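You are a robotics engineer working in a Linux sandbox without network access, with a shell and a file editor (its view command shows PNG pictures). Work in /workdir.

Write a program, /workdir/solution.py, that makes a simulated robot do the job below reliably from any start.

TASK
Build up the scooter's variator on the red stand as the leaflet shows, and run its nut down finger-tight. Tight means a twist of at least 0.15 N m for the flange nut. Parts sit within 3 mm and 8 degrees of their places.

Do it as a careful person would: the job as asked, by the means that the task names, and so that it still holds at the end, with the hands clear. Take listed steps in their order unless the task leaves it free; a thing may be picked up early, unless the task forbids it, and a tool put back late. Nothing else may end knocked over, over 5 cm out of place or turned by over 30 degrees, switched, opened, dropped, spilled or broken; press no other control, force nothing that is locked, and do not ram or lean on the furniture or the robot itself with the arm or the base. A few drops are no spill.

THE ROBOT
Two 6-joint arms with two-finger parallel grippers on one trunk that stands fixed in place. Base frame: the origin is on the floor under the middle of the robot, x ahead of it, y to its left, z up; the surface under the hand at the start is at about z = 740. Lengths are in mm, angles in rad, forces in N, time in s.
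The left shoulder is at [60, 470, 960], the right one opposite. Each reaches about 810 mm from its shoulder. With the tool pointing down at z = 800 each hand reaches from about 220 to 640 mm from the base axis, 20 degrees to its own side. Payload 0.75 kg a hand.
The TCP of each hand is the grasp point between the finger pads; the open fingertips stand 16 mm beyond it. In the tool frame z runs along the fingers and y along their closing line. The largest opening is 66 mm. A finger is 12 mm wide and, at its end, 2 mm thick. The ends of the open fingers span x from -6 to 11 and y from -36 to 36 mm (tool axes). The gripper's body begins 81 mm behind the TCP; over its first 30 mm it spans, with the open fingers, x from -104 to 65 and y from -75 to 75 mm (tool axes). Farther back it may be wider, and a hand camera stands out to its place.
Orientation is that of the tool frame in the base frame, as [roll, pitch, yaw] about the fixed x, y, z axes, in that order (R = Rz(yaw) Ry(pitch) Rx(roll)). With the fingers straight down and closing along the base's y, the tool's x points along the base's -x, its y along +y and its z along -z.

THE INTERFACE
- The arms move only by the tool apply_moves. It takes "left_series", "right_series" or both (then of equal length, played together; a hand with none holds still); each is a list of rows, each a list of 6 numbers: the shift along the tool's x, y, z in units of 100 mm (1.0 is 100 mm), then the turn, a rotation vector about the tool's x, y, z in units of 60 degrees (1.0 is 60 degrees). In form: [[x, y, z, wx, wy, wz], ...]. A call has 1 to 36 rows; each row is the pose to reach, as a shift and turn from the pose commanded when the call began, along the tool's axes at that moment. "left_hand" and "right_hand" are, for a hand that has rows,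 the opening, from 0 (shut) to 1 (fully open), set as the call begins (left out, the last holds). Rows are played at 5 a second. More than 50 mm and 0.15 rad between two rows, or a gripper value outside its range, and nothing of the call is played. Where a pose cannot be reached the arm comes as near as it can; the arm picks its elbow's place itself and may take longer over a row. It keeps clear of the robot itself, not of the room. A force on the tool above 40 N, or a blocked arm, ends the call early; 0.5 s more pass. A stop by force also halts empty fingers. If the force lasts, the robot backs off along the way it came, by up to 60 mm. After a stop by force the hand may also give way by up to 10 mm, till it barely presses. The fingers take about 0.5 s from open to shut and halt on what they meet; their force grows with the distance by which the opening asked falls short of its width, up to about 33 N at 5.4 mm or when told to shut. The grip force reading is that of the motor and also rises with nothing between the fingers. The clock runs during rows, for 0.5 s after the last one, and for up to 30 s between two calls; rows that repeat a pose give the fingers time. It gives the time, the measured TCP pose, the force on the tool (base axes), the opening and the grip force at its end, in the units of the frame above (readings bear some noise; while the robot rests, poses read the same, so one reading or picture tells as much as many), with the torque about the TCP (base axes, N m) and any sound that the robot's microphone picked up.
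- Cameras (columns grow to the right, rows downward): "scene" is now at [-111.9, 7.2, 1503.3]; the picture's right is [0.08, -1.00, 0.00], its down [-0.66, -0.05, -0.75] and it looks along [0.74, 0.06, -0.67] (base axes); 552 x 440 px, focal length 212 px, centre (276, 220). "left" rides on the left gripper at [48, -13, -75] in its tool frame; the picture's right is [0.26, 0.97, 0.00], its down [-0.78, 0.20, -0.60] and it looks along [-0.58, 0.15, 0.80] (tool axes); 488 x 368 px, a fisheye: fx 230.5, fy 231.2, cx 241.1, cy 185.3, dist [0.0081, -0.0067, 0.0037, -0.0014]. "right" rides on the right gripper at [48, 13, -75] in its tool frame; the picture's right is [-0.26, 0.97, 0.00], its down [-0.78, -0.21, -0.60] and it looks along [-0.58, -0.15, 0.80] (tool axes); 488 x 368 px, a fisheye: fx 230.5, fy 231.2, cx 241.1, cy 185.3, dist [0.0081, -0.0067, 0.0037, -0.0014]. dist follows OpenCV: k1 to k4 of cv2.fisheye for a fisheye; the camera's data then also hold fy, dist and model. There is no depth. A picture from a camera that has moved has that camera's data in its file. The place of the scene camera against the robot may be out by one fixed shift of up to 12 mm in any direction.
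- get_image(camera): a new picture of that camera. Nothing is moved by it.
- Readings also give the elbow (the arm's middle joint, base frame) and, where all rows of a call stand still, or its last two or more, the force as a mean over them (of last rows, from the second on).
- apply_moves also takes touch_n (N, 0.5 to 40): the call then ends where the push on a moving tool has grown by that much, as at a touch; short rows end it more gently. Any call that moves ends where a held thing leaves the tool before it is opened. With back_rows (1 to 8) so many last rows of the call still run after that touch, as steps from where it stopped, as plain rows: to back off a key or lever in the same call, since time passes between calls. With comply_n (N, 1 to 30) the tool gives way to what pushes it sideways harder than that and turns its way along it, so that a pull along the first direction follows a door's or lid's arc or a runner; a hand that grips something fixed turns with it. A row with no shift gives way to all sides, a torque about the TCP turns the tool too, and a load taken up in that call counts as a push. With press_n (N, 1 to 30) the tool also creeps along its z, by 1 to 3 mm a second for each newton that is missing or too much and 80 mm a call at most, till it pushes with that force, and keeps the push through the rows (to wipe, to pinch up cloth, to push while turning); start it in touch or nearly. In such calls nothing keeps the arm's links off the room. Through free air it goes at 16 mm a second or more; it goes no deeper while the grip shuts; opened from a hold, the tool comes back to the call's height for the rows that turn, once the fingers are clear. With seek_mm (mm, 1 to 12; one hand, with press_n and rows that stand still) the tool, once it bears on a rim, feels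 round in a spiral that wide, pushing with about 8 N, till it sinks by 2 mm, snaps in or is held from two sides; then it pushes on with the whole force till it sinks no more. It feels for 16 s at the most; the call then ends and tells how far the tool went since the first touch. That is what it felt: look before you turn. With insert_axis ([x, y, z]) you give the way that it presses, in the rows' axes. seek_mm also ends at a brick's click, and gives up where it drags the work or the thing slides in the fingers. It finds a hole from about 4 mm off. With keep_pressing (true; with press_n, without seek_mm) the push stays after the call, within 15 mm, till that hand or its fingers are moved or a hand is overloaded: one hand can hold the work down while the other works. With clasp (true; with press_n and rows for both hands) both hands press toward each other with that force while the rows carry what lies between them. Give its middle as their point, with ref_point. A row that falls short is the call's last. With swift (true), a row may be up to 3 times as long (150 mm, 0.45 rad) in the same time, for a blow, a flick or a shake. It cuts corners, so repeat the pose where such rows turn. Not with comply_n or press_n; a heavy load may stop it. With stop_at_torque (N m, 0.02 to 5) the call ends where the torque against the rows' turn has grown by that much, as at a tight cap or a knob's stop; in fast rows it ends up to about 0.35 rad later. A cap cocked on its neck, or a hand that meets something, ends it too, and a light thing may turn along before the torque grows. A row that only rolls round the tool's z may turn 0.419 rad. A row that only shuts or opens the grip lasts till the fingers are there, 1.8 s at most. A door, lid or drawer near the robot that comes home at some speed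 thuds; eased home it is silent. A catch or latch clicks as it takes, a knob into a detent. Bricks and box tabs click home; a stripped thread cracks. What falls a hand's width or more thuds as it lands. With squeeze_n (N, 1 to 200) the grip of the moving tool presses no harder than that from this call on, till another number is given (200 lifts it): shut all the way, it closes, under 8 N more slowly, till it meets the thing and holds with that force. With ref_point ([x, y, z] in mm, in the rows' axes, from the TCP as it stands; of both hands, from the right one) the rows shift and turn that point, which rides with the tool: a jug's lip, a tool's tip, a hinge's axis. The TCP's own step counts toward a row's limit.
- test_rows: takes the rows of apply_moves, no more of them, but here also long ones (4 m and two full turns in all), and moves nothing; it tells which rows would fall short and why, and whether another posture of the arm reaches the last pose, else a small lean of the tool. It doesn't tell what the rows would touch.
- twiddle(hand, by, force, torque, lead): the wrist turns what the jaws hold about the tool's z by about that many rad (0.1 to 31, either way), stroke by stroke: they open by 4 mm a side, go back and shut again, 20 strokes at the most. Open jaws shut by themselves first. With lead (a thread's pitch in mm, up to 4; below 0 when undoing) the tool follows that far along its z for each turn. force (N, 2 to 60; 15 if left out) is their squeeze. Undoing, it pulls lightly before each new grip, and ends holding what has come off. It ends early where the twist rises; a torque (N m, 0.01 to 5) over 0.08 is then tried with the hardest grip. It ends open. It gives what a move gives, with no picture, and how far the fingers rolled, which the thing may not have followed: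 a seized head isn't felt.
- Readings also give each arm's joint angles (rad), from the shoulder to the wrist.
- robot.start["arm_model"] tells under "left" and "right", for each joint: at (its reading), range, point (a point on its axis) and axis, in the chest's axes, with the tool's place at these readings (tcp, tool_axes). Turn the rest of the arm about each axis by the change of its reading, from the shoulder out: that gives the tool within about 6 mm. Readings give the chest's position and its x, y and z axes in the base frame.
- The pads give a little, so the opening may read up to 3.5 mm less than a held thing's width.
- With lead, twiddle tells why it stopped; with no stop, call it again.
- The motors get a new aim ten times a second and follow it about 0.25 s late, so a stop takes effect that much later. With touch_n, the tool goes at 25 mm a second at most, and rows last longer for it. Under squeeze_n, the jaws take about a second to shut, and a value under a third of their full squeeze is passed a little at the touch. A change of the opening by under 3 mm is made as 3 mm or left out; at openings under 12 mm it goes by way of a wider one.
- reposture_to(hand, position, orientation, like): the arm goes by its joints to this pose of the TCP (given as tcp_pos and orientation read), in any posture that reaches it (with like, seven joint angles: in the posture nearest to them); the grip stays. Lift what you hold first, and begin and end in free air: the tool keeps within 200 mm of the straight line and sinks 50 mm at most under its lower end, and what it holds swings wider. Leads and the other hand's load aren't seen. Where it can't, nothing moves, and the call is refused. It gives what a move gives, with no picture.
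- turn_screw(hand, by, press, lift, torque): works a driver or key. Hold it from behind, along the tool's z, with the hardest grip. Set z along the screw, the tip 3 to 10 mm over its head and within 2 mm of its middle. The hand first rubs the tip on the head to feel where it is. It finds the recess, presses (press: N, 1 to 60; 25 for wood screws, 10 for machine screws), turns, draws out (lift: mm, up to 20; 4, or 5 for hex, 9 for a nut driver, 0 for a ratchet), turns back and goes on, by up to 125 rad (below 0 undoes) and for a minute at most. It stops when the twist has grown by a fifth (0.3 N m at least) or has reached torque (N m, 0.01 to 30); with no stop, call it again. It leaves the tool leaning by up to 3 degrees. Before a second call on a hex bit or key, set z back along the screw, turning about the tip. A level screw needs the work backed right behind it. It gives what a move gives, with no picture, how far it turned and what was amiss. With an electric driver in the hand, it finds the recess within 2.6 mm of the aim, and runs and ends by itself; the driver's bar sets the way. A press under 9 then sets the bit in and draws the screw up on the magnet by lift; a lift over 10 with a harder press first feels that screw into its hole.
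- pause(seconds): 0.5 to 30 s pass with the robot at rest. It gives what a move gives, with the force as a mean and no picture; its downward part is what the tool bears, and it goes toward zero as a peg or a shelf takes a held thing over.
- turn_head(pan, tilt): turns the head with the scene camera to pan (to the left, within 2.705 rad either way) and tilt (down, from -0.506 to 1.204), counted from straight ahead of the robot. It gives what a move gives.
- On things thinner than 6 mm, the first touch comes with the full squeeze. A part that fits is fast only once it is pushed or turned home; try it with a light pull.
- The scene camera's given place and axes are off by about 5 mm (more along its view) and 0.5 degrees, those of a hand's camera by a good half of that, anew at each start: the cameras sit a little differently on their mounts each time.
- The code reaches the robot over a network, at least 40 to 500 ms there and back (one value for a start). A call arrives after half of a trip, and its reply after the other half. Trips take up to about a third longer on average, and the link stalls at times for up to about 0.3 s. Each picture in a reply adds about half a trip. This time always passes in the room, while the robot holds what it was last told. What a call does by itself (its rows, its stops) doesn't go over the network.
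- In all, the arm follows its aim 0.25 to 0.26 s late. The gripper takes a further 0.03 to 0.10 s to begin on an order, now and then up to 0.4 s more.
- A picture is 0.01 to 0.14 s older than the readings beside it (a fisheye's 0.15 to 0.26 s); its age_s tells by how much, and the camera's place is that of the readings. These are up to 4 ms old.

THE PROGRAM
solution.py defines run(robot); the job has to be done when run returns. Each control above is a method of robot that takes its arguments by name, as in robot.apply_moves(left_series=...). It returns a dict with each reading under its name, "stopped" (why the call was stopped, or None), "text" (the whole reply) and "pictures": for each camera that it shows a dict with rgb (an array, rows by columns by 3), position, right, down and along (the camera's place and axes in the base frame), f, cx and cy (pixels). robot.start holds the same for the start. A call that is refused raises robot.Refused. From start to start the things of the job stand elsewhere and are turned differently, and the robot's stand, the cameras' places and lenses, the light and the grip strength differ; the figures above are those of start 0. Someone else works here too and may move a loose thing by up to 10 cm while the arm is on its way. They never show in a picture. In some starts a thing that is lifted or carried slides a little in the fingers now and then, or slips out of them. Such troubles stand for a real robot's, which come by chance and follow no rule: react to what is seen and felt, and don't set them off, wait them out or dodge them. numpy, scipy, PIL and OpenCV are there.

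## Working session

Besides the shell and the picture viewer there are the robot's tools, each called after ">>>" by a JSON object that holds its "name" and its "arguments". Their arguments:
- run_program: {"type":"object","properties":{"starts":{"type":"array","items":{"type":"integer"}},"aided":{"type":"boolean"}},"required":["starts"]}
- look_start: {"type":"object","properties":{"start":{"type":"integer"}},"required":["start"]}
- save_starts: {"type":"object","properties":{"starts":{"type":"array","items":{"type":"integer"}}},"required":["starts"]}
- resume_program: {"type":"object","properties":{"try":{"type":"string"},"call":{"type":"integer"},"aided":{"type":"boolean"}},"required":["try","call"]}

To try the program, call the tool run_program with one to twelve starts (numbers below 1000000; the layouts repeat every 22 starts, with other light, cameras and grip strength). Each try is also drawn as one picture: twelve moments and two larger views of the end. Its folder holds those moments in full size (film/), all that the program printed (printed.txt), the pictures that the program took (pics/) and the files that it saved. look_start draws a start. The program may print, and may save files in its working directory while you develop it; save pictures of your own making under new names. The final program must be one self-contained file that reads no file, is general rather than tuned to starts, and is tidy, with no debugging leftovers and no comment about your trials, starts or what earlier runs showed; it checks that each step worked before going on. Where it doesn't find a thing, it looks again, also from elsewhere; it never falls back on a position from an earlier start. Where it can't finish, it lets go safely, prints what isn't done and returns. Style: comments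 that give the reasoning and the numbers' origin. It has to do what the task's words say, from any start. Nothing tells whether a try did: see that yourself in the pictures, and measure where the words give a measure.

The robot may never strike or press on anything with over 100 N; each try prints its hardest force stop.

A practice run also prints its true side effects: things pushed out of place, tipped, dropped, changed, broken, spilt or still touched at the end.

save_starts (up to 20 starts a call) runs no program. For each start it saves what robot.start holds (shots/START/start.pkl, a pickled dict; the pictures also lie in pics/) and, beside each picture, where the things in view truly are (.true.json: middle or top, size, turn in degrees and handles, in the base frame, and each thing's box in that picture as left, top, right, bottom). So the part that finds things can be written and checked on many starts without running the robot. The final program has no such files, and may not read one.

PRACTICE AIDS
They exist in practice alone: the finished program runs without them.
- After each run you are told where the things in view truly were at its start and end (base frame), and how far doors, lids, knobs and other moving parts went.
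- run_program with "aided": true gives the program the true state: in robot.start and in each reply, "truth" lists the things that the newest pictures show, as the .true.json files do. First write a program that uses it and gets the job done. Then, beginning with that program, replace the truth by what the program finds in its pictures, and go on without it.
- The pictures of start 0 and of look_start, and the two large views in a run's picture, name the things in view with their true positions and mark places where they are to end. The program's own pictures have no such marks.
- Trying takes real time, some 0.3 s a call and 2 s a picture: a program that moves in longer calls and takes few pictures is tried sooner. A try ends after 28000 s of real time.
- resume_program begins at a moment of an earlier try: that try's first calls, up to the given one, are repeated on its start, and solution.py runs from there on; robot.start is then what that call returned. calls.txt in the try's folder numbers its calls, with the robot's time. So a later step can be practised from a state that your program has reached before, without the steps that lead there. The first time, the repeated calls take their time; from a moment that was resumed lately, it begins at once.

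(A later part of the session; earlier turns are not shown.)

```bash
cd /workdir && cat runs/057_start337/pics/232_right.json; echo; cat > /tmp/mm.py <<'E'
import sys,cv2,numpy as np,glob
d=sys.argv[1]; ims=[]
for n in sys.argv[2:]:
    f=glob.glob(f'runs/{d}/pics/{int(n):03d}_*t.png')[0]
    im=cv2.resize(cv2.imread(f),None,fx=0.85,fy=0.85,interpolation=cv2.INTER_AREA); cv2.putText(im,f.split('/')[-1],(3,14),0,0.5,(0,255,255),1); ims.append(im)
while len(ims)%3: ims.append(ims[0]*0)
cv2.imwrite('/tmp/m.png',np.vstack([np.hstack(ims[i:i+3]) for i in range(0,len(ims),3)]))
E
python3 /tmp/mm.py 057_start337 103 105 118 215 219 224 228 232 234; cat src/h_find.py | sed -n 1,150p
```

```text
{"position": [274.4, -16.3, 941.9], "right": [-0.7869, 0.6152, 0.0488], "down": [0.4605, 0.5327, 0.71], "along": [0.4108, 0.5811, -0.7025], "f": 230.5, "cx": 241.1, "cy": 185.3, "fy": 231.2, "dist": [0.0081, -0.0067, 0.0037, -0.0014], "model": "fisheye", "age_s": 0.216}


# ---------------------------------------------------------------- finding things in pictures

# The ways each part can rest: which of its own directions points up, and how many quarter
# turns it is from the way it goes in.
RESTS = {"boss": [((0, 0, 1), 0), ((1, 0, 0), 1)],
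         "roller": [((1, 0, 0), 0), ((0, 0, 1), 1)],
         "plate": [((0, 0, 1), 0)],
         "nut": [((0, 0, 1), 0), ((0, 1, 0.2), 1), ((0, 0, -1), 2)],
         "slide": [((0, 0, 1), 0), ((1, 0, 0), 1), ((-1, 0, 0), 1), ((0, 1, 0), 1),
                   ((0, -1, 0), 1), ((0, 0, -1), 2)]}
# The turn about its own z after which a part looks the same.
SYMMETRY = {"boss": 0, "roller": 0, "plate": 120 * DEG, "nut": 60 * DEG, "slide": 2 * PI}


def upright(up):
    """The least turn that makes this direction point up."""
    up = unit(up)
    axis = np.cross(up, UP) if abs(up[2]) < 0.9999 else np.array([1.0, 0, 0])
    return turn(unit(axis) * np.arccos(np.clip(up[2], -1, 1)))


def attitudes(kind, ups, step):
    """All the different looks of a part with one of these directions up, step apart."""
    for up in ups:
        if abs(unit(up)[2]) > 0.9999:
            period = SYMMETRY[kind]
        else:
            period = PI if SYMMETRY[kind] == 0 and up[2] == 0 else 2 * PI
        for yaw in np.arange(0, period + 1e-6 - step / 2 * (period > 0), step):
            yield rz(yaw) @ upright(up)


def askew(kind):
    """Directions that may point up when a part leans on something."""
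    if SYMMETRY[kind] == 0:
        return [(np.sin(a), 0, np.cos(a)) for a in np.radians([22, 45, 68])]
    if kind == "slide":
        return [up for up in itertools.product((-1, 0, 1), repeat=3) if np.abs(up).sum() > 1]
    tilts = [11] if kind == "plate" else [22, 45]
    turns = np.arange(0, SYMMETRY[kind] - 0.01, 30 * DEG)
    return [(np.sin(a) * np.cos(b), np.sin(a) * np.sin(b), np.cos(a))
            for a in np.radians(tilts) for b in turns]


def foot(shape, T):
    """How far a posed shape reaches below its origin."""
    return -(shape.corners @ T[2, :3]).min()


def overlap(colours, kind, T):
    """The share of the part's outline, and of the band round it, that has the right colour."""
    view, shape = colours.view, SHAPES[kind]
    if kind == "boss":  # it mirrors whatever is round it, but it does hide the stand's edges
        gone = colours.hides(shape, T)
        return np.clip((gone.sum() + 4) / (len(gone) + 4) / 0.8, 0, 1)
    uv = view.pixel(carry(T, shape.corners))
    low = np.maximum(uv.min(0).astype(int) - 4, 0)
    high = np.minimum(uv.max(0).astype(int) + 6, view.rgb.shape[1::-1])
    if (high - low < 3).any():
        return 0.0
    window = np.s_[low[1]:high[1], low[0]:high[0]]
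    rays = view.ray(np.dstack(np.mgrid[window][::-1]).reshape(-1, 2))
    hit = view.reach(rays, [(shape, T)]) < view.reach(rays, view.screens)
    hit = hit.reshape(high[::-1] - low[::-1])
    hit, mask = map(ndimage.binary_fill_holes, (hit, colours.masks[COLOUR[kind]][window]))
    mask = np.where(colours.glare[window], hit, mask)
    counted = ndimage.binary_dilation(hit, iterations=4) & colours.open[window]
    return (hit & mask & counted).sum() / (((hit | mask) & counted).sum() + 10)


def refit(colours, kind, T, prior, spans=(4, 3, 3, 2, 2)):
    """The fit near T, with a score from 0 to 1 for edges and colour together."""
    fit = fit_edges([colours.view], SHAPES[kind], T, prior, spans)
    fit.kind = kind
    fit.score = fit.agree * overlap(colours, kind, fit.T) * min(fit.count / 30, 1)
    return fit


def hypotheses(colours, kind, uv, floors, ups, loose, keep=6):
    """The best fits of a part that shows at pixel uv and touches one of these floors."""
    view, shape = colours.view, SHAPES[kind]
    found = []
    for R in attitudes(kind, ups, 8 * DEG if kind == "plate" else 20 * DEG):
        for floor in floors:
            z = floor + foot(shape, R)
            T = pose(view.on_level(uv, z)) @ R
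            # A patch's middle is off the part's by up to half the part's size.
            angle = (0.7 if kind == "boss" else 0.3) * shape.radius / norm(T[:3, 3] - view.eye)
            T, score = sweep(view, shape, T, angle, max(1.5, angle * view.f[0] / 6))
            found.append((score, pose(view.on_level(view.pixel(T[:3, 3]), z), T[:3, :3])))
    found.sort(key=lambda item: -item[0])
    prior = spread((5, 5, 4), (12, 12, 15)) if loose else spread((5, 5, 1.2), (2, 2, 15))
    spans = (6, 5, 4, 3, 2, 2) if loose else (4, 3, 3, 2, 2)
    return [refit(colours, kind, T, prior, spans) for _, T in found[:keep]]


def recognise(colours, kinds, p, bench, thorough=True):
    """What lies at p, and how: fits, best first."""
    uv, fits = colours.view.pixel(p), []
    for kind in kinds:
        floors = bench.floors(p, SHAPES[kind].radius + 3)
        ups = [up for up, _ in RESTS[kind]]
        fits += hypotheses(colours, kind, uv, floors, ups, kind == "plate")
    if thorough and (len(floors) > 1 or max(fit.score for fit in fits) < 0.6):
        for kind in kinds:
            for fit in hypotheses(colours, kind, uv, floors[:1] + 2, askew(kind), True):
                fit.score *= 1 if kind == "plate" else 0.92  # the freer fit must earn its place
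                fits.append(fit)
    return sorted(fits, key=lambda fit: -fit.score)


def track(colours, kind, T, mm=4.0):
    """The fit of a part that lies within so many millimetres of T, at the same height."""
    view = colours.view
    found = sweep(view, SHAPES[kind], T, mm / norm(T[:3, 3] - view.eye), 1.5)[0]
    T = pose(view.on_level(view.pixel(found[:3, 3]), T[2, 3]), T[:3, :3])
    return refit(colours, kind, T, spread((3, 3, 1.2), (2.5, 2.5, 8)))


def cross_check(pictures, fit):
    """A fit made good in several pictures at once, which also tells its height."""
    joint = fit_edges([colours.view for colours in pictures], SHAPES[fit.kind], fit.T,
                      spread(3, (4, 4, 8)), (5, 4, 3, 3, 2))
    # From one picture to the next the camera's pose errs by about 0.7 mm.
    each = [refit(colours, fit.kind, joint.T, spread(0.7, 1.5), (3, 2, 2)) for colours in pictures]
    joint.kind = fit.kind
    joint.score = np.average([one.score for one in each], weights=[one.count + 1 for one in each])
    return joint


def alike(a, b):
    """Whether two fits show the same part lying the same way in the same place."""
    if a.kind != b.kind or norm((a.T - b.T)[:3, 3]) > 5:
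        return False
    turns = [gap(a.T @ spin, b.T)[3:] for spin in lookalikes(a.kind)]
    return min(map(norm, turns)) < 25 * DEG


def lookalikes(kind):
    """The turns that leave a part as it was (every 15 degrees, for a round one)."""
    if SYMMETRY[kind]:
        return [rz(a) for a in np.arange(0, 2 * PI - 0.01, SYMMETRY[kind])]
    return [rz(a) @ rx(flip) for a in np.radians(range(0, 360, 15)) for flip in (0, PI)]


def distinct(fits, most=3):
    """The best fits that differ from each other."""
    kept = []
```

View /tmp/m.png

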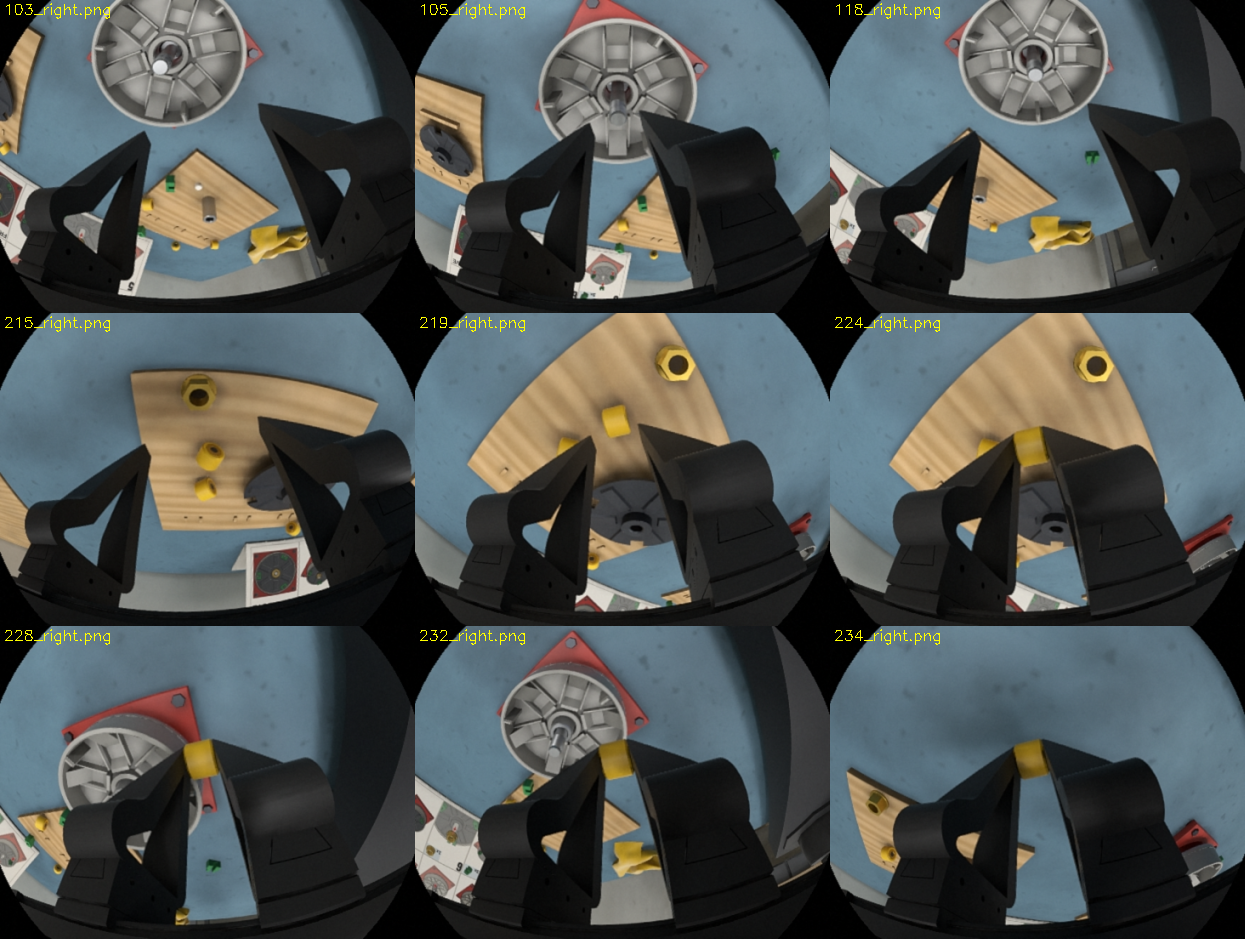

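```bash
cd /workdir && sed -n 150,348p src/h_find.py; cat dev.py
```

```text
    kept = []
    for fit in sorted(fits, key=lambda fit: -fit.score):
        if len(kept) < most and not any(alike(fit, other) for other in kept):
            kept.append(fit)
    return kept


def resting(view, fit, bench):
    """A fit's pose as the grasps need it: not sunk into the bench, and a round part's x level."""
    T, shape = fit.T, SHAPES[fit.kind]
    # Blur makes a small part look smaller, and so up to 4 mm farther away.
    lowest = bench.floors(T[:3, 3], shape.radius + 3)[0] - 1 + foot(shape, T)
    if 0 < lowest - T[2, 3] < 5:
        T = pose(view.on_level(view.pixel(T[:3, 3]), lowest), T[:3, :3])
    return levelled(fit.kind, T)


def levelled(kind, T):
    if SYMMETRY[kind] or abs(T[2, 2]) > 0.97:
        return T
    x = unit(np.cross(UP, T[:3, 2]))
    return pose(T[:3, 3], np.c_[x, np.cross(T[:3, 2], x), T[:3, 2]])


def patches(colours, bench, colour, but=None):
    """The patches of a colour that nothing known accounts for: middle, area, and if it is whole."""
    view = colours.view
    # A stray yellow or green part also shows on the stand or the plate, or before the leaflet.
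    bare = [LUMP]
    if colour != "grey":
        bare += [STAND, SHAPES["plate"]] + [shape for shape, _ in bench.fixtures]
    known = [solid for solid in bench.solids(but) if solid[0] not in bare]
    mask = colours.masks[colour] & ~colours.covered(known, 3)
    # Grey also arises where wood and mat blur together, but only a pixel or two wide.
    if colour == "grey":
        mask = cv2.morphologyEx(mask.astype(np.uint8), cv2.MORPH_OPEN, np.ones((3, 3), np.uint8))
    cut = ndimage.binary_dilation(~colours.open, iterations=2)
    for p, area, pixels in colours.blobs(mask, BOARD + 4):
        ray, length = unit(p - view.eye), norm(p - view.eye)
        if view.reach(ray[None], bench.fixtures)[0] < length:  # it is only printed on the leaflet
            continue
        nearer = min(view.reach(ray[None], bench.assembly())[0] - 8, length)
        p, area = view.eye + nearer * ray, area * (nearer / length) ** 2
        if area > 90 and bench.in_bounds(p) and nearer < 400:
            yield p, area, not (pixels & cut).any()


def note_small_parts(pictures, bench):
    """List the yellow and green things, each where its nearest picture shows it."""
    for colour in "yellow", "green":
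        seen = [(norm(p - colours.view.eye), p, colours.view) for colours in pictures
                for p, area, whole in patches(colours, bench, colour) if whole and area < 1800]
        for distance, p, view in sorted(seen, key=lambda item: item[0]):
            if all(norm(np.cross(part.p - view.eye, unit(p - view.eye))) > 11 + 0.02 * distance
                   for part in bench.parts if part.colour == colour):
                if bench.from_stud(p) > RIM:
                    p = view.on_level(view.pixel(p), min(bench.floor(p), BOARD) + 8)
                bench.parts.append(Part(colour, pose(p)))


def forget_missing(colours, bench):
    """Strike off the yellow and green things that a close picture ought to show, and does not."""
    view = colours.view
    for part in list(bench.parts):
        points = part.p + np.r_[ring(4, 0, 6), ring(9, 0, 12)]
        if part.colour != "grey" and norm(part.p - view.eye) < 230 \
                and view.sees(points, bench.solids(part)).all():
            u, v = view.pixel(points).round().astype(int).T
            possible = colours.masks[part.colour] | colours.glare | ~colours.open
            if not possible[v, u].any():
                print("  forgetting", part.kind or part.colour, part.p, "in view", view.index)  #D
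                bench.parts.remove(part)


def note_steel_part(pictures, bench, kind, of_stand):
    """The plate and the boss are grey like much else, so their edges have to show as well.

    Where neither shows clearly on the bench, it may have fallen onto the stand.
    """
    least, most = (3000, 14000) if kind == "plate" else (90, 1800)
    seen = [(norm(p - colours.view.eye) + 150 * (not whole), p, colours) for colours in pictures
            for p, area, whole in patches(colours, bench, "grey") if least < area < most]
    tried, best = [], (0.25, None)
    for _, p, colours in sorted(seen, key=lambda item: item[0]):
        if sum(norm(p - other) < 25 for other in tried) >= 2 or best[0] > 0.55:
            continue
        tried.append(p)
        for fit in recognise(colours, [kind], p, bench, kind == "plate")[:2]:
            views = [c.view for c in pictures if norm(c.view.eye - p) < 380
                     and c.view.sees(fit.T[None, :3, 3], bench.assembly())[0]]
            support = sorted(sweep(view, SHAPES[kind], fit.T, 0.012, 1.5)[1] for view in views)
            score = np.sqrt(fit.score * max(sum(support[-3:]), 0) / 3)
            score *= 0.6 ** sum(norm(fit.T[:3, 3] - decoy) < 25 for decoy in bench.decoys)
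            print("  ", kind, P6(fit.T), "%.2f %.2f" % (fit.score, score), np.round(support, 2).tolist())  #D
            best = max(best, (score, fit.T), key=lambda item: item[0])
    if best[0] < 0.45 and of_stand:
        fit = rummage(of_stand, bench, kind)
        [dev_mark(colours.view, kind, fit.T, "rummage %.2f" % fit.score) for colours in of_stand]  #D
        if fit.score > max(best[0], 0.33):  # the stand's own edges give up to 0.32
            best = fit.score, levelled(kind, fit.T)
    if best[1] is not None:
        bench.parts.append(Part("grey", best[1], kind))


def lying_ways(bench, shape, starts, span):
    """Poses in which a round part may come to rest within span of the stud.

    It is put down at places 11 mm apart, and tipped this way and that while it sinks by it.
    """
    stud = bench.stand[:3, 3]
    grid = stud + np.mgrid[-200:200:2, -200:200:2, 30:31].reshape(3, -1).T
    eye = stud + 1e4 * UP
    tops = eye[2] - first_hit(eye, unit(grid - eye), bench.assembly())
    tops = ndimage.maximum_filter(np.maximum(tops, bench.floor(grid)).reshape(200, 200), 2)
    points = np.concatenate([ring(r, z, int(r) + 4) for r_in, r_out, z0, z1 in shape.tubes
                             for r in np.arange(r_out, r_in, -7)
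                             for z in np.linspace(z0, z1, int((z1 - z0) / 7) + 2)])
    places = [p for p in itertools.product(range(-132, 133, 11), repeat=2) if norm(p) < span]
    R = np.array([T[:3, :3] for T in starts] * len(places))
    places = np.repeat(places, len(starts), 0)

    def heights(R):
        x, y, z = (R @ points.T).swapaxes(0, 1)
        i, j = (((d + places[:, k, None] + 201) / 2).astype(int) for k, d in enumerate((x, y)))
        return (tops[i, j] - z).max(1)

    z = heights(R)
    for k, angle in enumerate(np.geomspace(0.25, 0.03, 50)):
        tipped = turn(angle * rz(2.4 * k)[:3, 0])[:3, :3] @ R
        lower = heights(tipped)
        R[lower < z], z = tipped[lower < z], np.minimum(z, lower)
    return [pose(p, attitude) for p, attitude in zip(np.c_[stud[:2] + places, z], R)]


def rummage(pictures, bench, kind):
    """The best fit of the plate or the boss on or against the stand, which is as grey as they."""
    pictures = [colours.among(bench.assembly()) for colours in pictures]
    views = [colours.view for colours in pictures]
    if kind == "plate":
        shape, starts, span = DISC, [np.eye(4)], RIM + 65
    else:
        shape, starts, span = SHAPES[kind], [*attitudes(kind, [UP, (1, 0, 0)], 18 * DEG)], RIM + 35
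    found = []
    for T in lying_ways(bench, shape, starts, span):
        swept = [sweep(view, shape, T, 6 / norm(T[:3, 3] - view.eye), 2) for view in views]
        hidden = sum((colours.hides(shape, T) - 0.4).sum() for colours in pictures)
        found.append((sum(score for _, score in swept) + 2 * hidden / len(shape.points),
                      max(swept, key=lambda item: item[1])[0]))
    fits = []
    for _, T in sorted(found, key=lambda item: -item[0])[:40]:
        fit = fit_edges(views, shape, T, spread(6, 10), (8, 6, 5, 4, 3, 3))
        if kind == "plate":
            fit.T = max((fit.T @ rz(a * DEG) for a in range(0, 120, 5)), key=lambda T: sum(
                likeness(view, SHAPES[kind], [T], 1.2)[0] for view in views))
        fit.kind = kind
        if not any(alike(fit, other) for other in fits):
            fits.append(cross_check(pictures, fit))
    print("  rummage", [("%.2f" % f.score, P6(f.T)) for f in distinct(fits)])  #D
    return max(fits, key=lambda fit: fit.score)


def sight_stand(view, T, screens=(), search=0.0):
    """Fit the stand near T; search is how far (rad) it may be off in the picture."""
    view = copy.copy(view)
    view.screens = view.screens + list(screens)
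    if not search:
        return fit_edges([view], STAND, T, spread(3, 1.5), (4, 3, 2, 2))
    away = T[:3, 3] - view.eye
    starts = [sweep(view, STAND, pose(farther * search * away) @ T @ rz(a * search), search)
              for a in (-0.5, 0, 0.5) for farther in (-0.3, 0, 0.3)]
    starts.sort(key=lambda item: -item[1])
    fit = max((fit_edges([view], STAND, T, spread(15, 5), (6, 4, 4, 3, 3, 2, 2, 2))
               for T, _ in starts[:3]), key=lambda fit: fit.agree)
    # From far off, the first fit may stop short.
    return sight_stand(view, fit.T, search=2 * DEG) if search > 4 * DEG else fit


def discover_stand(colours):
    """The stand's pose from one picture, but for half a turn; None if it does not show."""
    view = colours.view
    red = np.zeros((0, 2))
    for p, area, pixels in colours.blobs(colours.masks["red"], TABLE + 11):
        if area > 300 and 250 < p[0] < 720 and abs(p[1]) < 400:  # on the bench, within reach
            red = np.r_[red, np.argwhere(pixels)[:, ::-1]]
    if len(red) < 150:
        return None
    corners = view.on_level(red, TABLE + 11)[:, :2]
    middle = (np.percentile(corners, 1, 0) + np.percentile(corners, 99, 0)) / 2
    T = shift(*middle, TABLE)
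    # Before the arm is calibrated, the bench may seem over a centimetre higher or lower.
    for step, blur in (6, 2.5), (2, 1.2):
        grid = np.mgrid[-13:14, -13:14, -2:3].reshape(3, -1).T * [step, step, 0.8 * step + 2]
        poses = [shift(*d) @ T for d in grid]
        T = poses[likeness(view, ROUND, poses, blur).argmax()]
    T = fit_edges([view], ROUND, T, spread(10, 3), (4, 4, 3, 3)).T
    turns = sorted(((likeness(view, STAND, [T @ rz(a)], 1.5)[0], a)
                    for a in np.radians(range(0, 180, 3))), reverse=True)
    return max((fit_edges([view], STAND, T @ rz(a), spread(10, 4)) for _, a in turns[:4]),
               key=lambda fit: fit.agree)
import glob,pickle,json,sys,time
for f in sorted(glob.glob('/workdir/src/*.py')): exec(compile(open(f).read(),f,'exec'))
exec(open('/workdir/devhook.py').read())
np.set_printoptions(suppress=True,linewidth=200,precision=2)
def camT(p):
    u,_,v=np.linalg.svd(np.c_[p['right'],p['down'],p['along']]); return pose(p['position'],u@v)
def overlay(view,items,scale=2,box=None,gain=1.0):
    im=cv2.resize(np.clip(view.rgb*gain,0,255).astype(np.uint8),None,fx=scale,fy=scale,interpolation=cv2.INTER_CUBIC)
    for k,(shape,T) in enumerate(items):
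        pts,_=view.edges(shape,T)
        for uv in (view.pixel(carry(T,pts))+0.5)*scale-0.5:
            cv2.circle(im,(int(uv[0]*16),int(uv[1]*16)),10,[(255,0,255),(255,0,0),(0,0,255),(0,255,255)][k%4],-1,cv2.LINE_AA,4)
    if box is not None:
        c,r=box; c=(np.array(c)*scale).astype(int); r=int(r*scale)
        im=cv2.copyMakeBorder(im,2*r,2*r,2*r,2*r,0); c=np.clip(c,-r,[im.shape[1]-3*r-2*r+r,im.shape[0]-3*r-2*r+r])+2*r; im=im[c[1]-r:c[1]+r,c[0]-r:c[0]+r]
    return im
def save(ims,cols=2,out='/tmp/m.png',rot=True,labels=None):
    H=max(i.shape[0] for i in ims);W=max(i.shape[1] for i in ims)
    rows=(len(ims)+cols-1)//cols; M=np.zeros((rows*H,cols*W,3),np.uint8)
    for k,i in enumerate(ims):
        i=np.ascontiguousarray(i[::-1,::-1] if rot else i)
        if labels is not None: cv2.putText(i,str(labels[k]),(3,12),0,0.42,(255,255,255),1,cv2.LINE_AA)
        M[k//cols*H:k//cols*H+i.shape[0],k%cols*W:k%cols*W+i.shape[1]]=i
    cv2.imwrite(out,M[...,::-1])
def refine(make,params,obs,free,spans=(4,3,2,2,1.5),prior=None,psig=2.0):
    """obs: list of [views, T]; params dict -> jointly refined with the poses. make(params, spacing-frozen)"""
    names=list(free); p0=dict(params)
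    prior=spread(20,10) if prior is None else prior
    T0=[o[1].copy() for o in obs]
    for span in spans:
        sh=make(params); alt=[]
        for n in names:
            for eps in (0.01,-0.01):
                q=dict(params); q[n]+=eps; s2=make(q)
                if len(s2.points)==len(sh.points): break
            alt.append((s2,eps))
        N=len(names)+6*len(obs); Js=[];rs=[];ws=[]
        for k,(views,T) in enumerate(obs):
          for v in views:
            eye=carry(inv(T),v.eye); allp,allt=sh.edges(eye); pts,tan=v.edges(sh,T)
            if len(pts)==0: continue
            idx=np.argmin(np.linalg.norm(allp[None]-pts[:,None],axis=2)+np.linalg.norm(allt[None]-tan[:,None],axis=2),1)
            w=carry(T,pts); uv,nr=v.across(w,tan@T[:3,:3].T); off,cl=v.find_edges(uv,nr,span)
            push=np.stack([((v.pixel(w+0.1*e)-uv)*nr).sum(1)/0.1 for e in np.eye(3)],1)
            J=np.zeros((len(pts),N)); J[:,len(names)+6*k:len(names)+6*k+6]=np.c_[push,np.cross(w-T[:3,3],push)]
            for j,(s2,eps) in enumerate(alt):
                e2=s2.edges(eye)[0]
                if len(e2)==len(allp): J[:,j]=(((e2[idx]-pts)/eps@T[:3,:3].T)*push).sum(1)
            Js.append(J);rs.append(off);ws.append(cl)
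        J,r,cl=map(np.concatenate,(Js,rs,ws)); P=np.zeros((N,N)); g=np.zeros(N)
        for j,n in enumerate(names): P[j,j]=psig**-2; g[j]=p0[n]-params[n]
        for k,o in enumerate(obs): s=slice(len(names)+6*k,len(names)+6*k+6); P[s,s]=prior[k] if isinstance(prior,list) else prior; g[s]=gap(T0[k],o[1])
        d=np.zeros(N)
        for _ in range(5):
            w=cl/(1+((r-J@d)/(0.2*span+0.1))**2)**2/0.49; H=J.T@(J*w[:,None])+P; d=np.linalg.solve(H,J.T@(w*r)+P@g)
        params=dict(params)
        for j,n in enumerate(names): params[n]+=d[j]
        for k,o in enumerate(obs): o[1]=nudge(o[1],d[len(names)+6*k:len(names)+6*k+6])
    sd=np.sqrt(np.diag(np.linalg.inv(H)))
    print(', '.join('%s=%.2f(%.2f)'%(n,params[n],sd[j]) for j,n in enumerate(names)),'agree %.2f'%((cl*(abs(r-J@d)<0.8)).mean()))
    return params
```

```bash
cd /workdir && cat src/d_view.py; sed -n 1,140p src/e_arm.py
```

```text
# ---------------------------------------------------------------- pictures

class View:
    """A fisheye picture, its camera's pose T, and the solids (shape, pose) in the way."""

    def __init__(self, picture, T, screens=()):
        self.rgb = np.asarray(picture["rgb"], np.float32)
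        self.f = np.array([picture["f"], picture["fy"]])
        self.c = np.array([picture["cx"], picture["cy"]])
        self.dist = picture["dist"]
        self.T, self.screens = T, list(screens)
        self.grains = {}

    @property
    def eye(self):
        return self.T[:3, 3]

    def bend(self, angle):
        """Held past 1.5 rad, or it would fold what lies behind the camera back into the frame."""
        k, a2 = self.dist, np.minimum(angle, 1.5) ** 2
        return 1 + a2 * (k[0] + a2 * (k[1] + a2 * (k[2] + a2 * k[3])))

    def pixel(self, points):
        c = (np.asarray(points, float) - self.eye) @ self.T[:3, :3]
        r = np.hypot(c[..., 0], c[..., 1]) + 1e-9
        angle = np.arctan2(r, c[..., 2])
        return c[..., :2] * (angle * self.bend(angle) / r)[..., None] * self.f + self.c

    def ray(self, uv):
        m = (np.asarray(uv, float) - self.c) / self.f
        r = np.linalg.norm(m, axis=-1, keepdims=True) + 1e-9
        angle = r / self.bend(r / self.bend(r))
        return np.concatenate([m * np.sin(angle) / r, np.cos(angle)], -1) @ self.T[:3, :3].T

    def on_level(self, uv, z):
        d = self.ray(uv)
        return self.eye + d * ((z - self.eye[2]) / np.minimum(d[..., 2:], -1e-3))

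    def inside(self, uv, margin=4):
        """In the frame, and within the fisheye's lit circle (1.08 rad from its axis)."""
        size = np.array(self.rgb.shape[1::-1])
        framed = ((uv >= margin) & (uv <= size - 1 - margin)).all(-1)
        return framed & (np.linalg.norm(uv - self.c, axis=-1) < 1.08 * self.f[0] - margin)

    def reach(self, rays, solids):
        return first_hit(self.eye, rays, solids)

    def sees(self, points, solids=()):
        d = points - self.eye
        length = np.linalg.norm(d, axis=1)
        near = self.reach(d / length[:, None], self.screens + list(solids))
        return (near > length - 0.7) & self.inside(self.pixel(points))

    def edges(self, shape, T):
        """The edge points of a posed shape that show, and their directions, in its own frame."""
        points, tangents = shape.edges(carry(inv(T), self.eye))
        world = carry(T, points)
        keep = np.flatnonzero(self.sees(world, [(shape, T)]))
        # An edge within 2.5 px of something in front of it would be mixed up with that outline.
        uv, normal = self.across(world[keep], tangents[keep] @ T[:3, :3].T)
        length = np.linalg.norm(world[keep] - self.eye, axis=1)
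        free = np.ones(len(keep), bool)
        for side in (-2.5, 2.5):
            free &= self.reach(self.ray(uv + side * normal), self.screens) > length - 2
        return points[keep[free]], tangents[keep[free]]

    def across(self, points, tangents):
        """Pixels of edge points and the unit vectors across the edges there."""
        uv = self.pixel(points)
        along = unit(self.pixel(points + 0.1 * tangents) - uv)
        return uv, np.c_[along[:, 1], -along[:, 0]]

    def steps(self, uv, normal, span):
        """Offsets across each edge, and the colour step per pixel at each offset."""
        offsets = np.arange(-span - 1, span + 1.01, 0.5)
        grid = uv[:, None] + offsets[None, :, None] * normal[:, None]
        along = (normal[:, ::-1] * [1, -1])[:, None]
        colour = sum(sample(self.rgb, grid + k * along) for k in (-0.8, 0, 0.8)) / 3
        step = np.linalg.norm(colour[:, 2:] - colour[:, :-2], axis=-1)
        return offsets[1:-1], step

    def grain(self, blur):
        """The direction of the edges near each pixel, as cosine and sine of twice its angle."""
        if blur not in self.grains:
            soft = cv2.GaussianBlur(self.rgb, (0, 0), 0.7)
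            gx, gy = (cv2.Sobel(soft, -1, *d, scale=1 / 8) for d in ((1, 0), (0, 1)))
            xx, yy, xy = (gx * gx).sum(2), (gy * gy).sum(2), (gx * gy).sum(2)
            # Steps well over 5 grey levels a pixel all count alike.
            field = np.dstack([xx - yy, 2 * xy]) / (xx + yy + 5 ** 2)[..., None]
            self.grains[blur] = cv2.GaussianBlur(field, (0, 0), blur)
        return self.grains[blur]

    def runs_along(self, uv, normal, blur):
        """How well the grain follows edges with these normals (-1 to 1), for rows of pixels."""
        doubled = np.c_[normal[:, 0] ** 2 - normal[:, 1] ** 2, 2 * normal[:, 0] * normal[:, 1]]
        field = cv2.remap(self.grain(blur), uv.astype(np.float32), None, cv2.INTER_LINEAR)
        return (field * doubled).sum(2)

    def find_edges(self, uv, normal, span):
        """Offset of the likeliest colour step across each edge, and how clear it is (0 to 1)."""
        offsets, step = self.steps(uv, normal, span)
        a, b, c = step[:, :-2], step[:, 1:-1], step[:, 2:]
        liking = np.sqrt(b) * np.exp(-1.2 * (offsets[1:-1] / span) ** 2) * ((b >= a) & (b > c))
        pick = np.arange(len(uv)), liking.argmax(1)
        a, b, c = a[pick], b[pick], c[pick]
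        found = offsets[1:-1][pick[1]] + 0.25 * (a - c) / np.minimum(a - 2 * b + c, -1e-6)
        # The grain alone gives steps of up to about 4 grey levels.
        return found, np.clip((b - 4) / 12, 0, 1) * (liking[pick] > 0)


def sample(image, uv):
    uv = np.asarray(uv, np.float32)
    if uv.size == 0:
        return np.zeros(uv.shape[:-1] + image.shape[2:], np.float32)
    grid = uv.reshape(len(uv), -1, 2)
    out = cv2.remap(image, grid, None, cv2.INTER_CUBIC, borderMode=cv2.BORDER_REPLICATE)
    return out.reshape(uv.shape[:-1] + image.shape[2:])


def spread(mm, degrees, T=np.eye(4)):
    """Information matrix of a pose known to so many mm and degrees along the axes of T."""
    sigma = np.r_[np.broadcast_to(mm, 3), np.broadcast_to(degrees, 3) * DEG]
    axes = np.kron(np.eye(2), T[:3, :3])
    return axes @ np.diag(sigma ** -2.0) @ axes.T


class Fit:
    """A fitted pose T, the information that the pictures gave on it, and how well they agree."""

    def __init__(self, T, information, agree, count):
        self.T, self.information, self.agree, self.count = T, information, agree, count


def fit_edges(views, shape, T, prior, spans=(6, 4, 3, 2, 2), expected=None):
    """Pull a shape's edges onto the colour steps near them, held back by a prior on its pose."""
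    expected = T if expected is None else expected
    for i, span in enumerate(spans):
        if i % 2 == 0:
            shown = [view.edges(shape, T) for view in views]
        rows, offsets, clear = [], [], []
        for view, (points, tangents) in zip(views, shown):
            world = carry(T, points)
            uv, normal = view.across(world, tangents @ T[:3, :3].T)
            offset, weight = view.find_edges(uv, normal, span)
            push = np.stack([((view.pixel(world + 0.1 * e) - uv) * normal).sum(1) / 0.1
                             for e in np.eye(3)], 1)
            rows.append(np.c_[push, np.cross(world - T[:3, 3], push)])
            offsets.append(offset)
            clear.append(weight)
        J, offset, clear = map(np.concatenate, (rows, offsets, clear))
        d, scale = np.zeros(6), 0.2 * span + 0.1
        for _ in range(4):
            # Neighbouring edge points err alike, so each counts as good to 0.7 px only.
            weight = clear / (1 + ((offset - J @ d) / scale) ** 2) ** 2 / 0.7 ** 2
            information = J.T @ (J * weight[:, None])
            pull = J.T @ (weight * offset) + prior @ gap(expected, T)
            d = np.linalg.solve(information + prior, pull)
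        T = nudge(T, d)
    agree = (clear * (np.abs(offset - J @ d) < 0.8)).sum() / max(len(offset), 1)
    return Fit(T, information, agree, len(offset))


def likeness(view, shape, poses, blur):
    """How well the shape's edges run along the picture's at each of some neighbouring poses."""
    poses = np.array(poses)
    middle = poses[len(poses) // 2]
    points, tangents = view.edges(shape, middle)
    if len(points) < 8:
        return np.zeros(len(poses))
    keep = np.unique(np.linspace(0, len(points) - 1, 220).astype(int))
    points, tangents = points[keep], tangents[keep]
    normal = view.across(carry(middle, points), tangents @ middle[:3, :3].T)[1]
    uv = view.pixel(np.einsum("kij,nj->kni", poses[:, :3, :3], points) + poses[:, None, :3, 3])
    return view.runs_along(uv, normal, blur).mean(1)


def sweep(view, shape, T, angle, step=2.5):
    """The best pose among those that turn T about the eye by up to angle, in steps of pixels."""
    n = int(np.ceil(angle * view.f[0] / step))
    towards = unit(T[:3, 3] - view.eye)
    a = unit(np.cross(towards, view.T[:3, 0]))
    grid = np.mgrid[-n:n + 1, -n:n + 1].reshape(2, -1).T * step / view.f[0]
    turns = Rotation.from_rotvec(grid @ np.array([a, np.cross(towards, a)])).as_matrix()
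    poses = np.tile(np.eye(4), (len(grid), 1, 1))
    poses[:, :3, :3] = turns @ T[:3, :3]
    poses[:, :3, 3] = turns @ (T[:3, 3] - view.eye) + view.eye
    score = likeness(view, shape, poses, 0.6 * step)
    return poses[score.argmax()], score.max()


# ---------------------------------------------------------------- arms

SHOULDER = {"left": np.array([60, 470, 960.0]), "right": np.array([60, -470, 960.0])}
# Link lengths and the upper arm's built-in bend, worked out from robot.start["arm_model"].
UPPER, FORE, WRIST, BEND = 305.9, 300.0, 199.7, 0.1974
# Joint ranges of that model, less a margin; the elbow also stays clear of full stretch.
LOWEST = np.array([-2.9, -1.7, 0.42, -2.9, 0.12, -2.93])
HIGHEST = np.array([2.9, 1.2, 2.9, 2.9, 2.12, 2.93])
DOWN = ry(PI)  # fingers straight down, closing along the base's y
# The middle of the gripper's body. By test_rows, the robot keeps it ahead of x = 250 when low.
BODY = np.array([-30, 0, -110.0])
# Reading minus command (rad) of each joint after it has turned up (row 0) or down (row 1), and
# what the shoulder adds per mm of the wrist's reach. Fitted to readings; good to about 1 mm.
LAG = np.array([[-1.3, -7.9, -0.5, -0.7, -1.8, -2.3], [1.6, 2.3, 13.5, 2.7, 3.5, 0.5]]) * 1e-3
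SAG = np.array([[0, 0.026, 0, 0, 0, 0], [0, 0.093, 0, 0, 0, 0]]) * 1e-3


def forward(hand, q):
    upper = pose(SHOULDER[hand]) @ rz(q[0])
    elbow = carry(upper @ ry(q[1] + BEND), UPPER * UP)
    fore = pose(elbow) @ rz(q[0]) @ ry(q[1] + q[2]) @ shift(z=FORE)
    return fore @ rz(q[3]) @ ry(q[4]) @ rz(q[5]) @ shift(z=WRIST)


def backward(hand, T):
    """The six joint angles for a tool pose, elbow up; None where it is out of reach."""
    w = T[:3, 3] - WRIST * T[:3, 2] - SHOULDER[hand]
    d = norm(w)
    if not 100 < d < UPPER + FORE:
        return None
    swing, slope = heading(w), np.arctan2(norm(w[:2]), w[2])
    lift = slope - np.arccos((UPPER ** 2 + d * d - FORE ** 2) / (2 * UPPER * d)) - BEND
    fold = slope + np.arccos((FORE ** 2 + d * d - UPPER ** 2) / (2 * FORE * d)) - lift
    M = (rz(swing) @ ry(lift + fold))[:3, :3].T @ T[:3, :3]
    return np.array([swing, lift, fold, heading(M[:, 2]), np.arccos(np.clip(M[2, 2], -1, 1)),
                     np.arctan2(M[2, 1], -M[2, 0])])


def within(q, margin=0.0):
    return q is not None and bool(np.all(q > LOWEST + margin) and np.all(q < HIGHEST - margin))


def camera_pose(picture):
    u, _, v = np.linalg.svd(np.c_[picture["right"], picture["down"], picture["along"]])
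    return pose(picture["position"], u @ v)


class Arm:
    """One arm, moved in true poses: the joints' offsets and their friction are allowed for."""

    def __init__(self, robot, hand):
        self.robot, self.hand = robot, hand
        self.side = 1 if hand == "left" else -1
        self.held = None  # (shape, its pose in the tool's frame)
        self.note(robot.start)
        self.command, self.command_known = self.read, False
        self.extra_lag = np.zeros((2, 6))  # what the last free moves showed beyond LAG and SAG
        # True minus read joint angles, and the gripper's shift off the wrist's axis: calibrate().
        self.offset, self.flange = np.zeros(6), np.zeros(2)
        picture = robot.start["pictures"][hand]
        self.mount = self.told_mount = inv(forward(hand, self.read)) @ camera_pose(picture)
        self.mat = None  # the bench mat's colour as this camera shows it

    def note(self, reply):
        """Take in the readings of a reply."""
        self.reply = reply
        R = Rotation.from_euler("xyz", reply[self.hand + "_orientation"]).as_matrix()
        self.read = backward(self.hand, pose(reply[self.hand + "_tcp_pos"], R))
        self.width = reply[self.hand + "_width"]
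        if reply.get("stopped"):
            print(reply["stopped"].split(";")[0])
            self.command, self.command_known = self.read, False
        if self.held and self.width < 4:
            self.held = None
            raise Trouble(f"a part has slipped out of the {self.hand} hand")

    @property
    def q(self):
        return self.read + self.offset

    @property
    def tool(self):
        return self.at(self.q)

    def at(self, q):
        return forward(self.hand, q) @ shift(*self.flange)

    def joints(self, T, margin=0.0):
        """True joint angles for a true tool pose; None where the arm cannot take it."""
        x, _, z = carry(T, BODY)
        if x < 257 + 100 * margin and z < 930:
            return None
        q = backward(self.hand, T @ shift(*-self.flange))
        return q if q is not None and within(q - self.offset, margin) else None

    def lag(self, q):
        reach = UPPER * np.sin(q[1] + BEND) + FORE * np.sin(q[1] + q[2])
        return LAG + SAG * reach + self.extra_lag

    def anchor(self):
        """Rows count from the last command, which a stop or a press leaves unknown.

        It is set anew in the middle of each joint's friction, so that the arm stays where it is.
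        """
        if self.command_known:
            return
        self.command = self.read
        for q in self.read - self.lag(self.read).mean(0), self.read:
            T = forward(self.hand, q)
            try:
                reply = self.robot.reposture_to(
                    hand=self.hand, position=T[:3, 3].tolist(),
                    orientation=Rotation.from_matrix(T[:3, :3]).as_euler("xyz").tolist(),
                    like=self.reply[self.hand + "_joint angles"])
            except self.robot.Refused:
                continue
            self.command, self.command_known = q, True
            return self.note(reply)

    def send(self, commands, opening=None, **options):
        """Play joint commands as rows, in as many calls as they need. False after a stop."""
        if opening is not None:
            options[self.hand + "_hand"] = float(np.clip(opening / 66, 0, 1))
        while commands:
            start = inv(forward(self.hand, self.command))
            rows = [gap(start @ forward(self.hand, q), np.eye(4)) for q in commands[:36]]
            # A rotation vector jumps at half a turn, so a call ends before that.
            n = next((i for i, row in enumerate(rows) if norm(row[3:]) > 2.8), len(rows))
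            rows = np.array(rows[:n]) / [100, 100, 100, PI / 3, PI / 3, PI / 3]
            self.command, commands = commands[n - 1], commands[n:]
            self.note(self.robot.apply_moves(**{self.hand + "_series": rows.tolist()}, **options))
            if self.reply["stopped"]:
                return False
        return True

    def follow(self, path, step=36.0, free=True, **options):
        """Run through true joint positions, leading each joint's command by its friction."""
        if not path:
```

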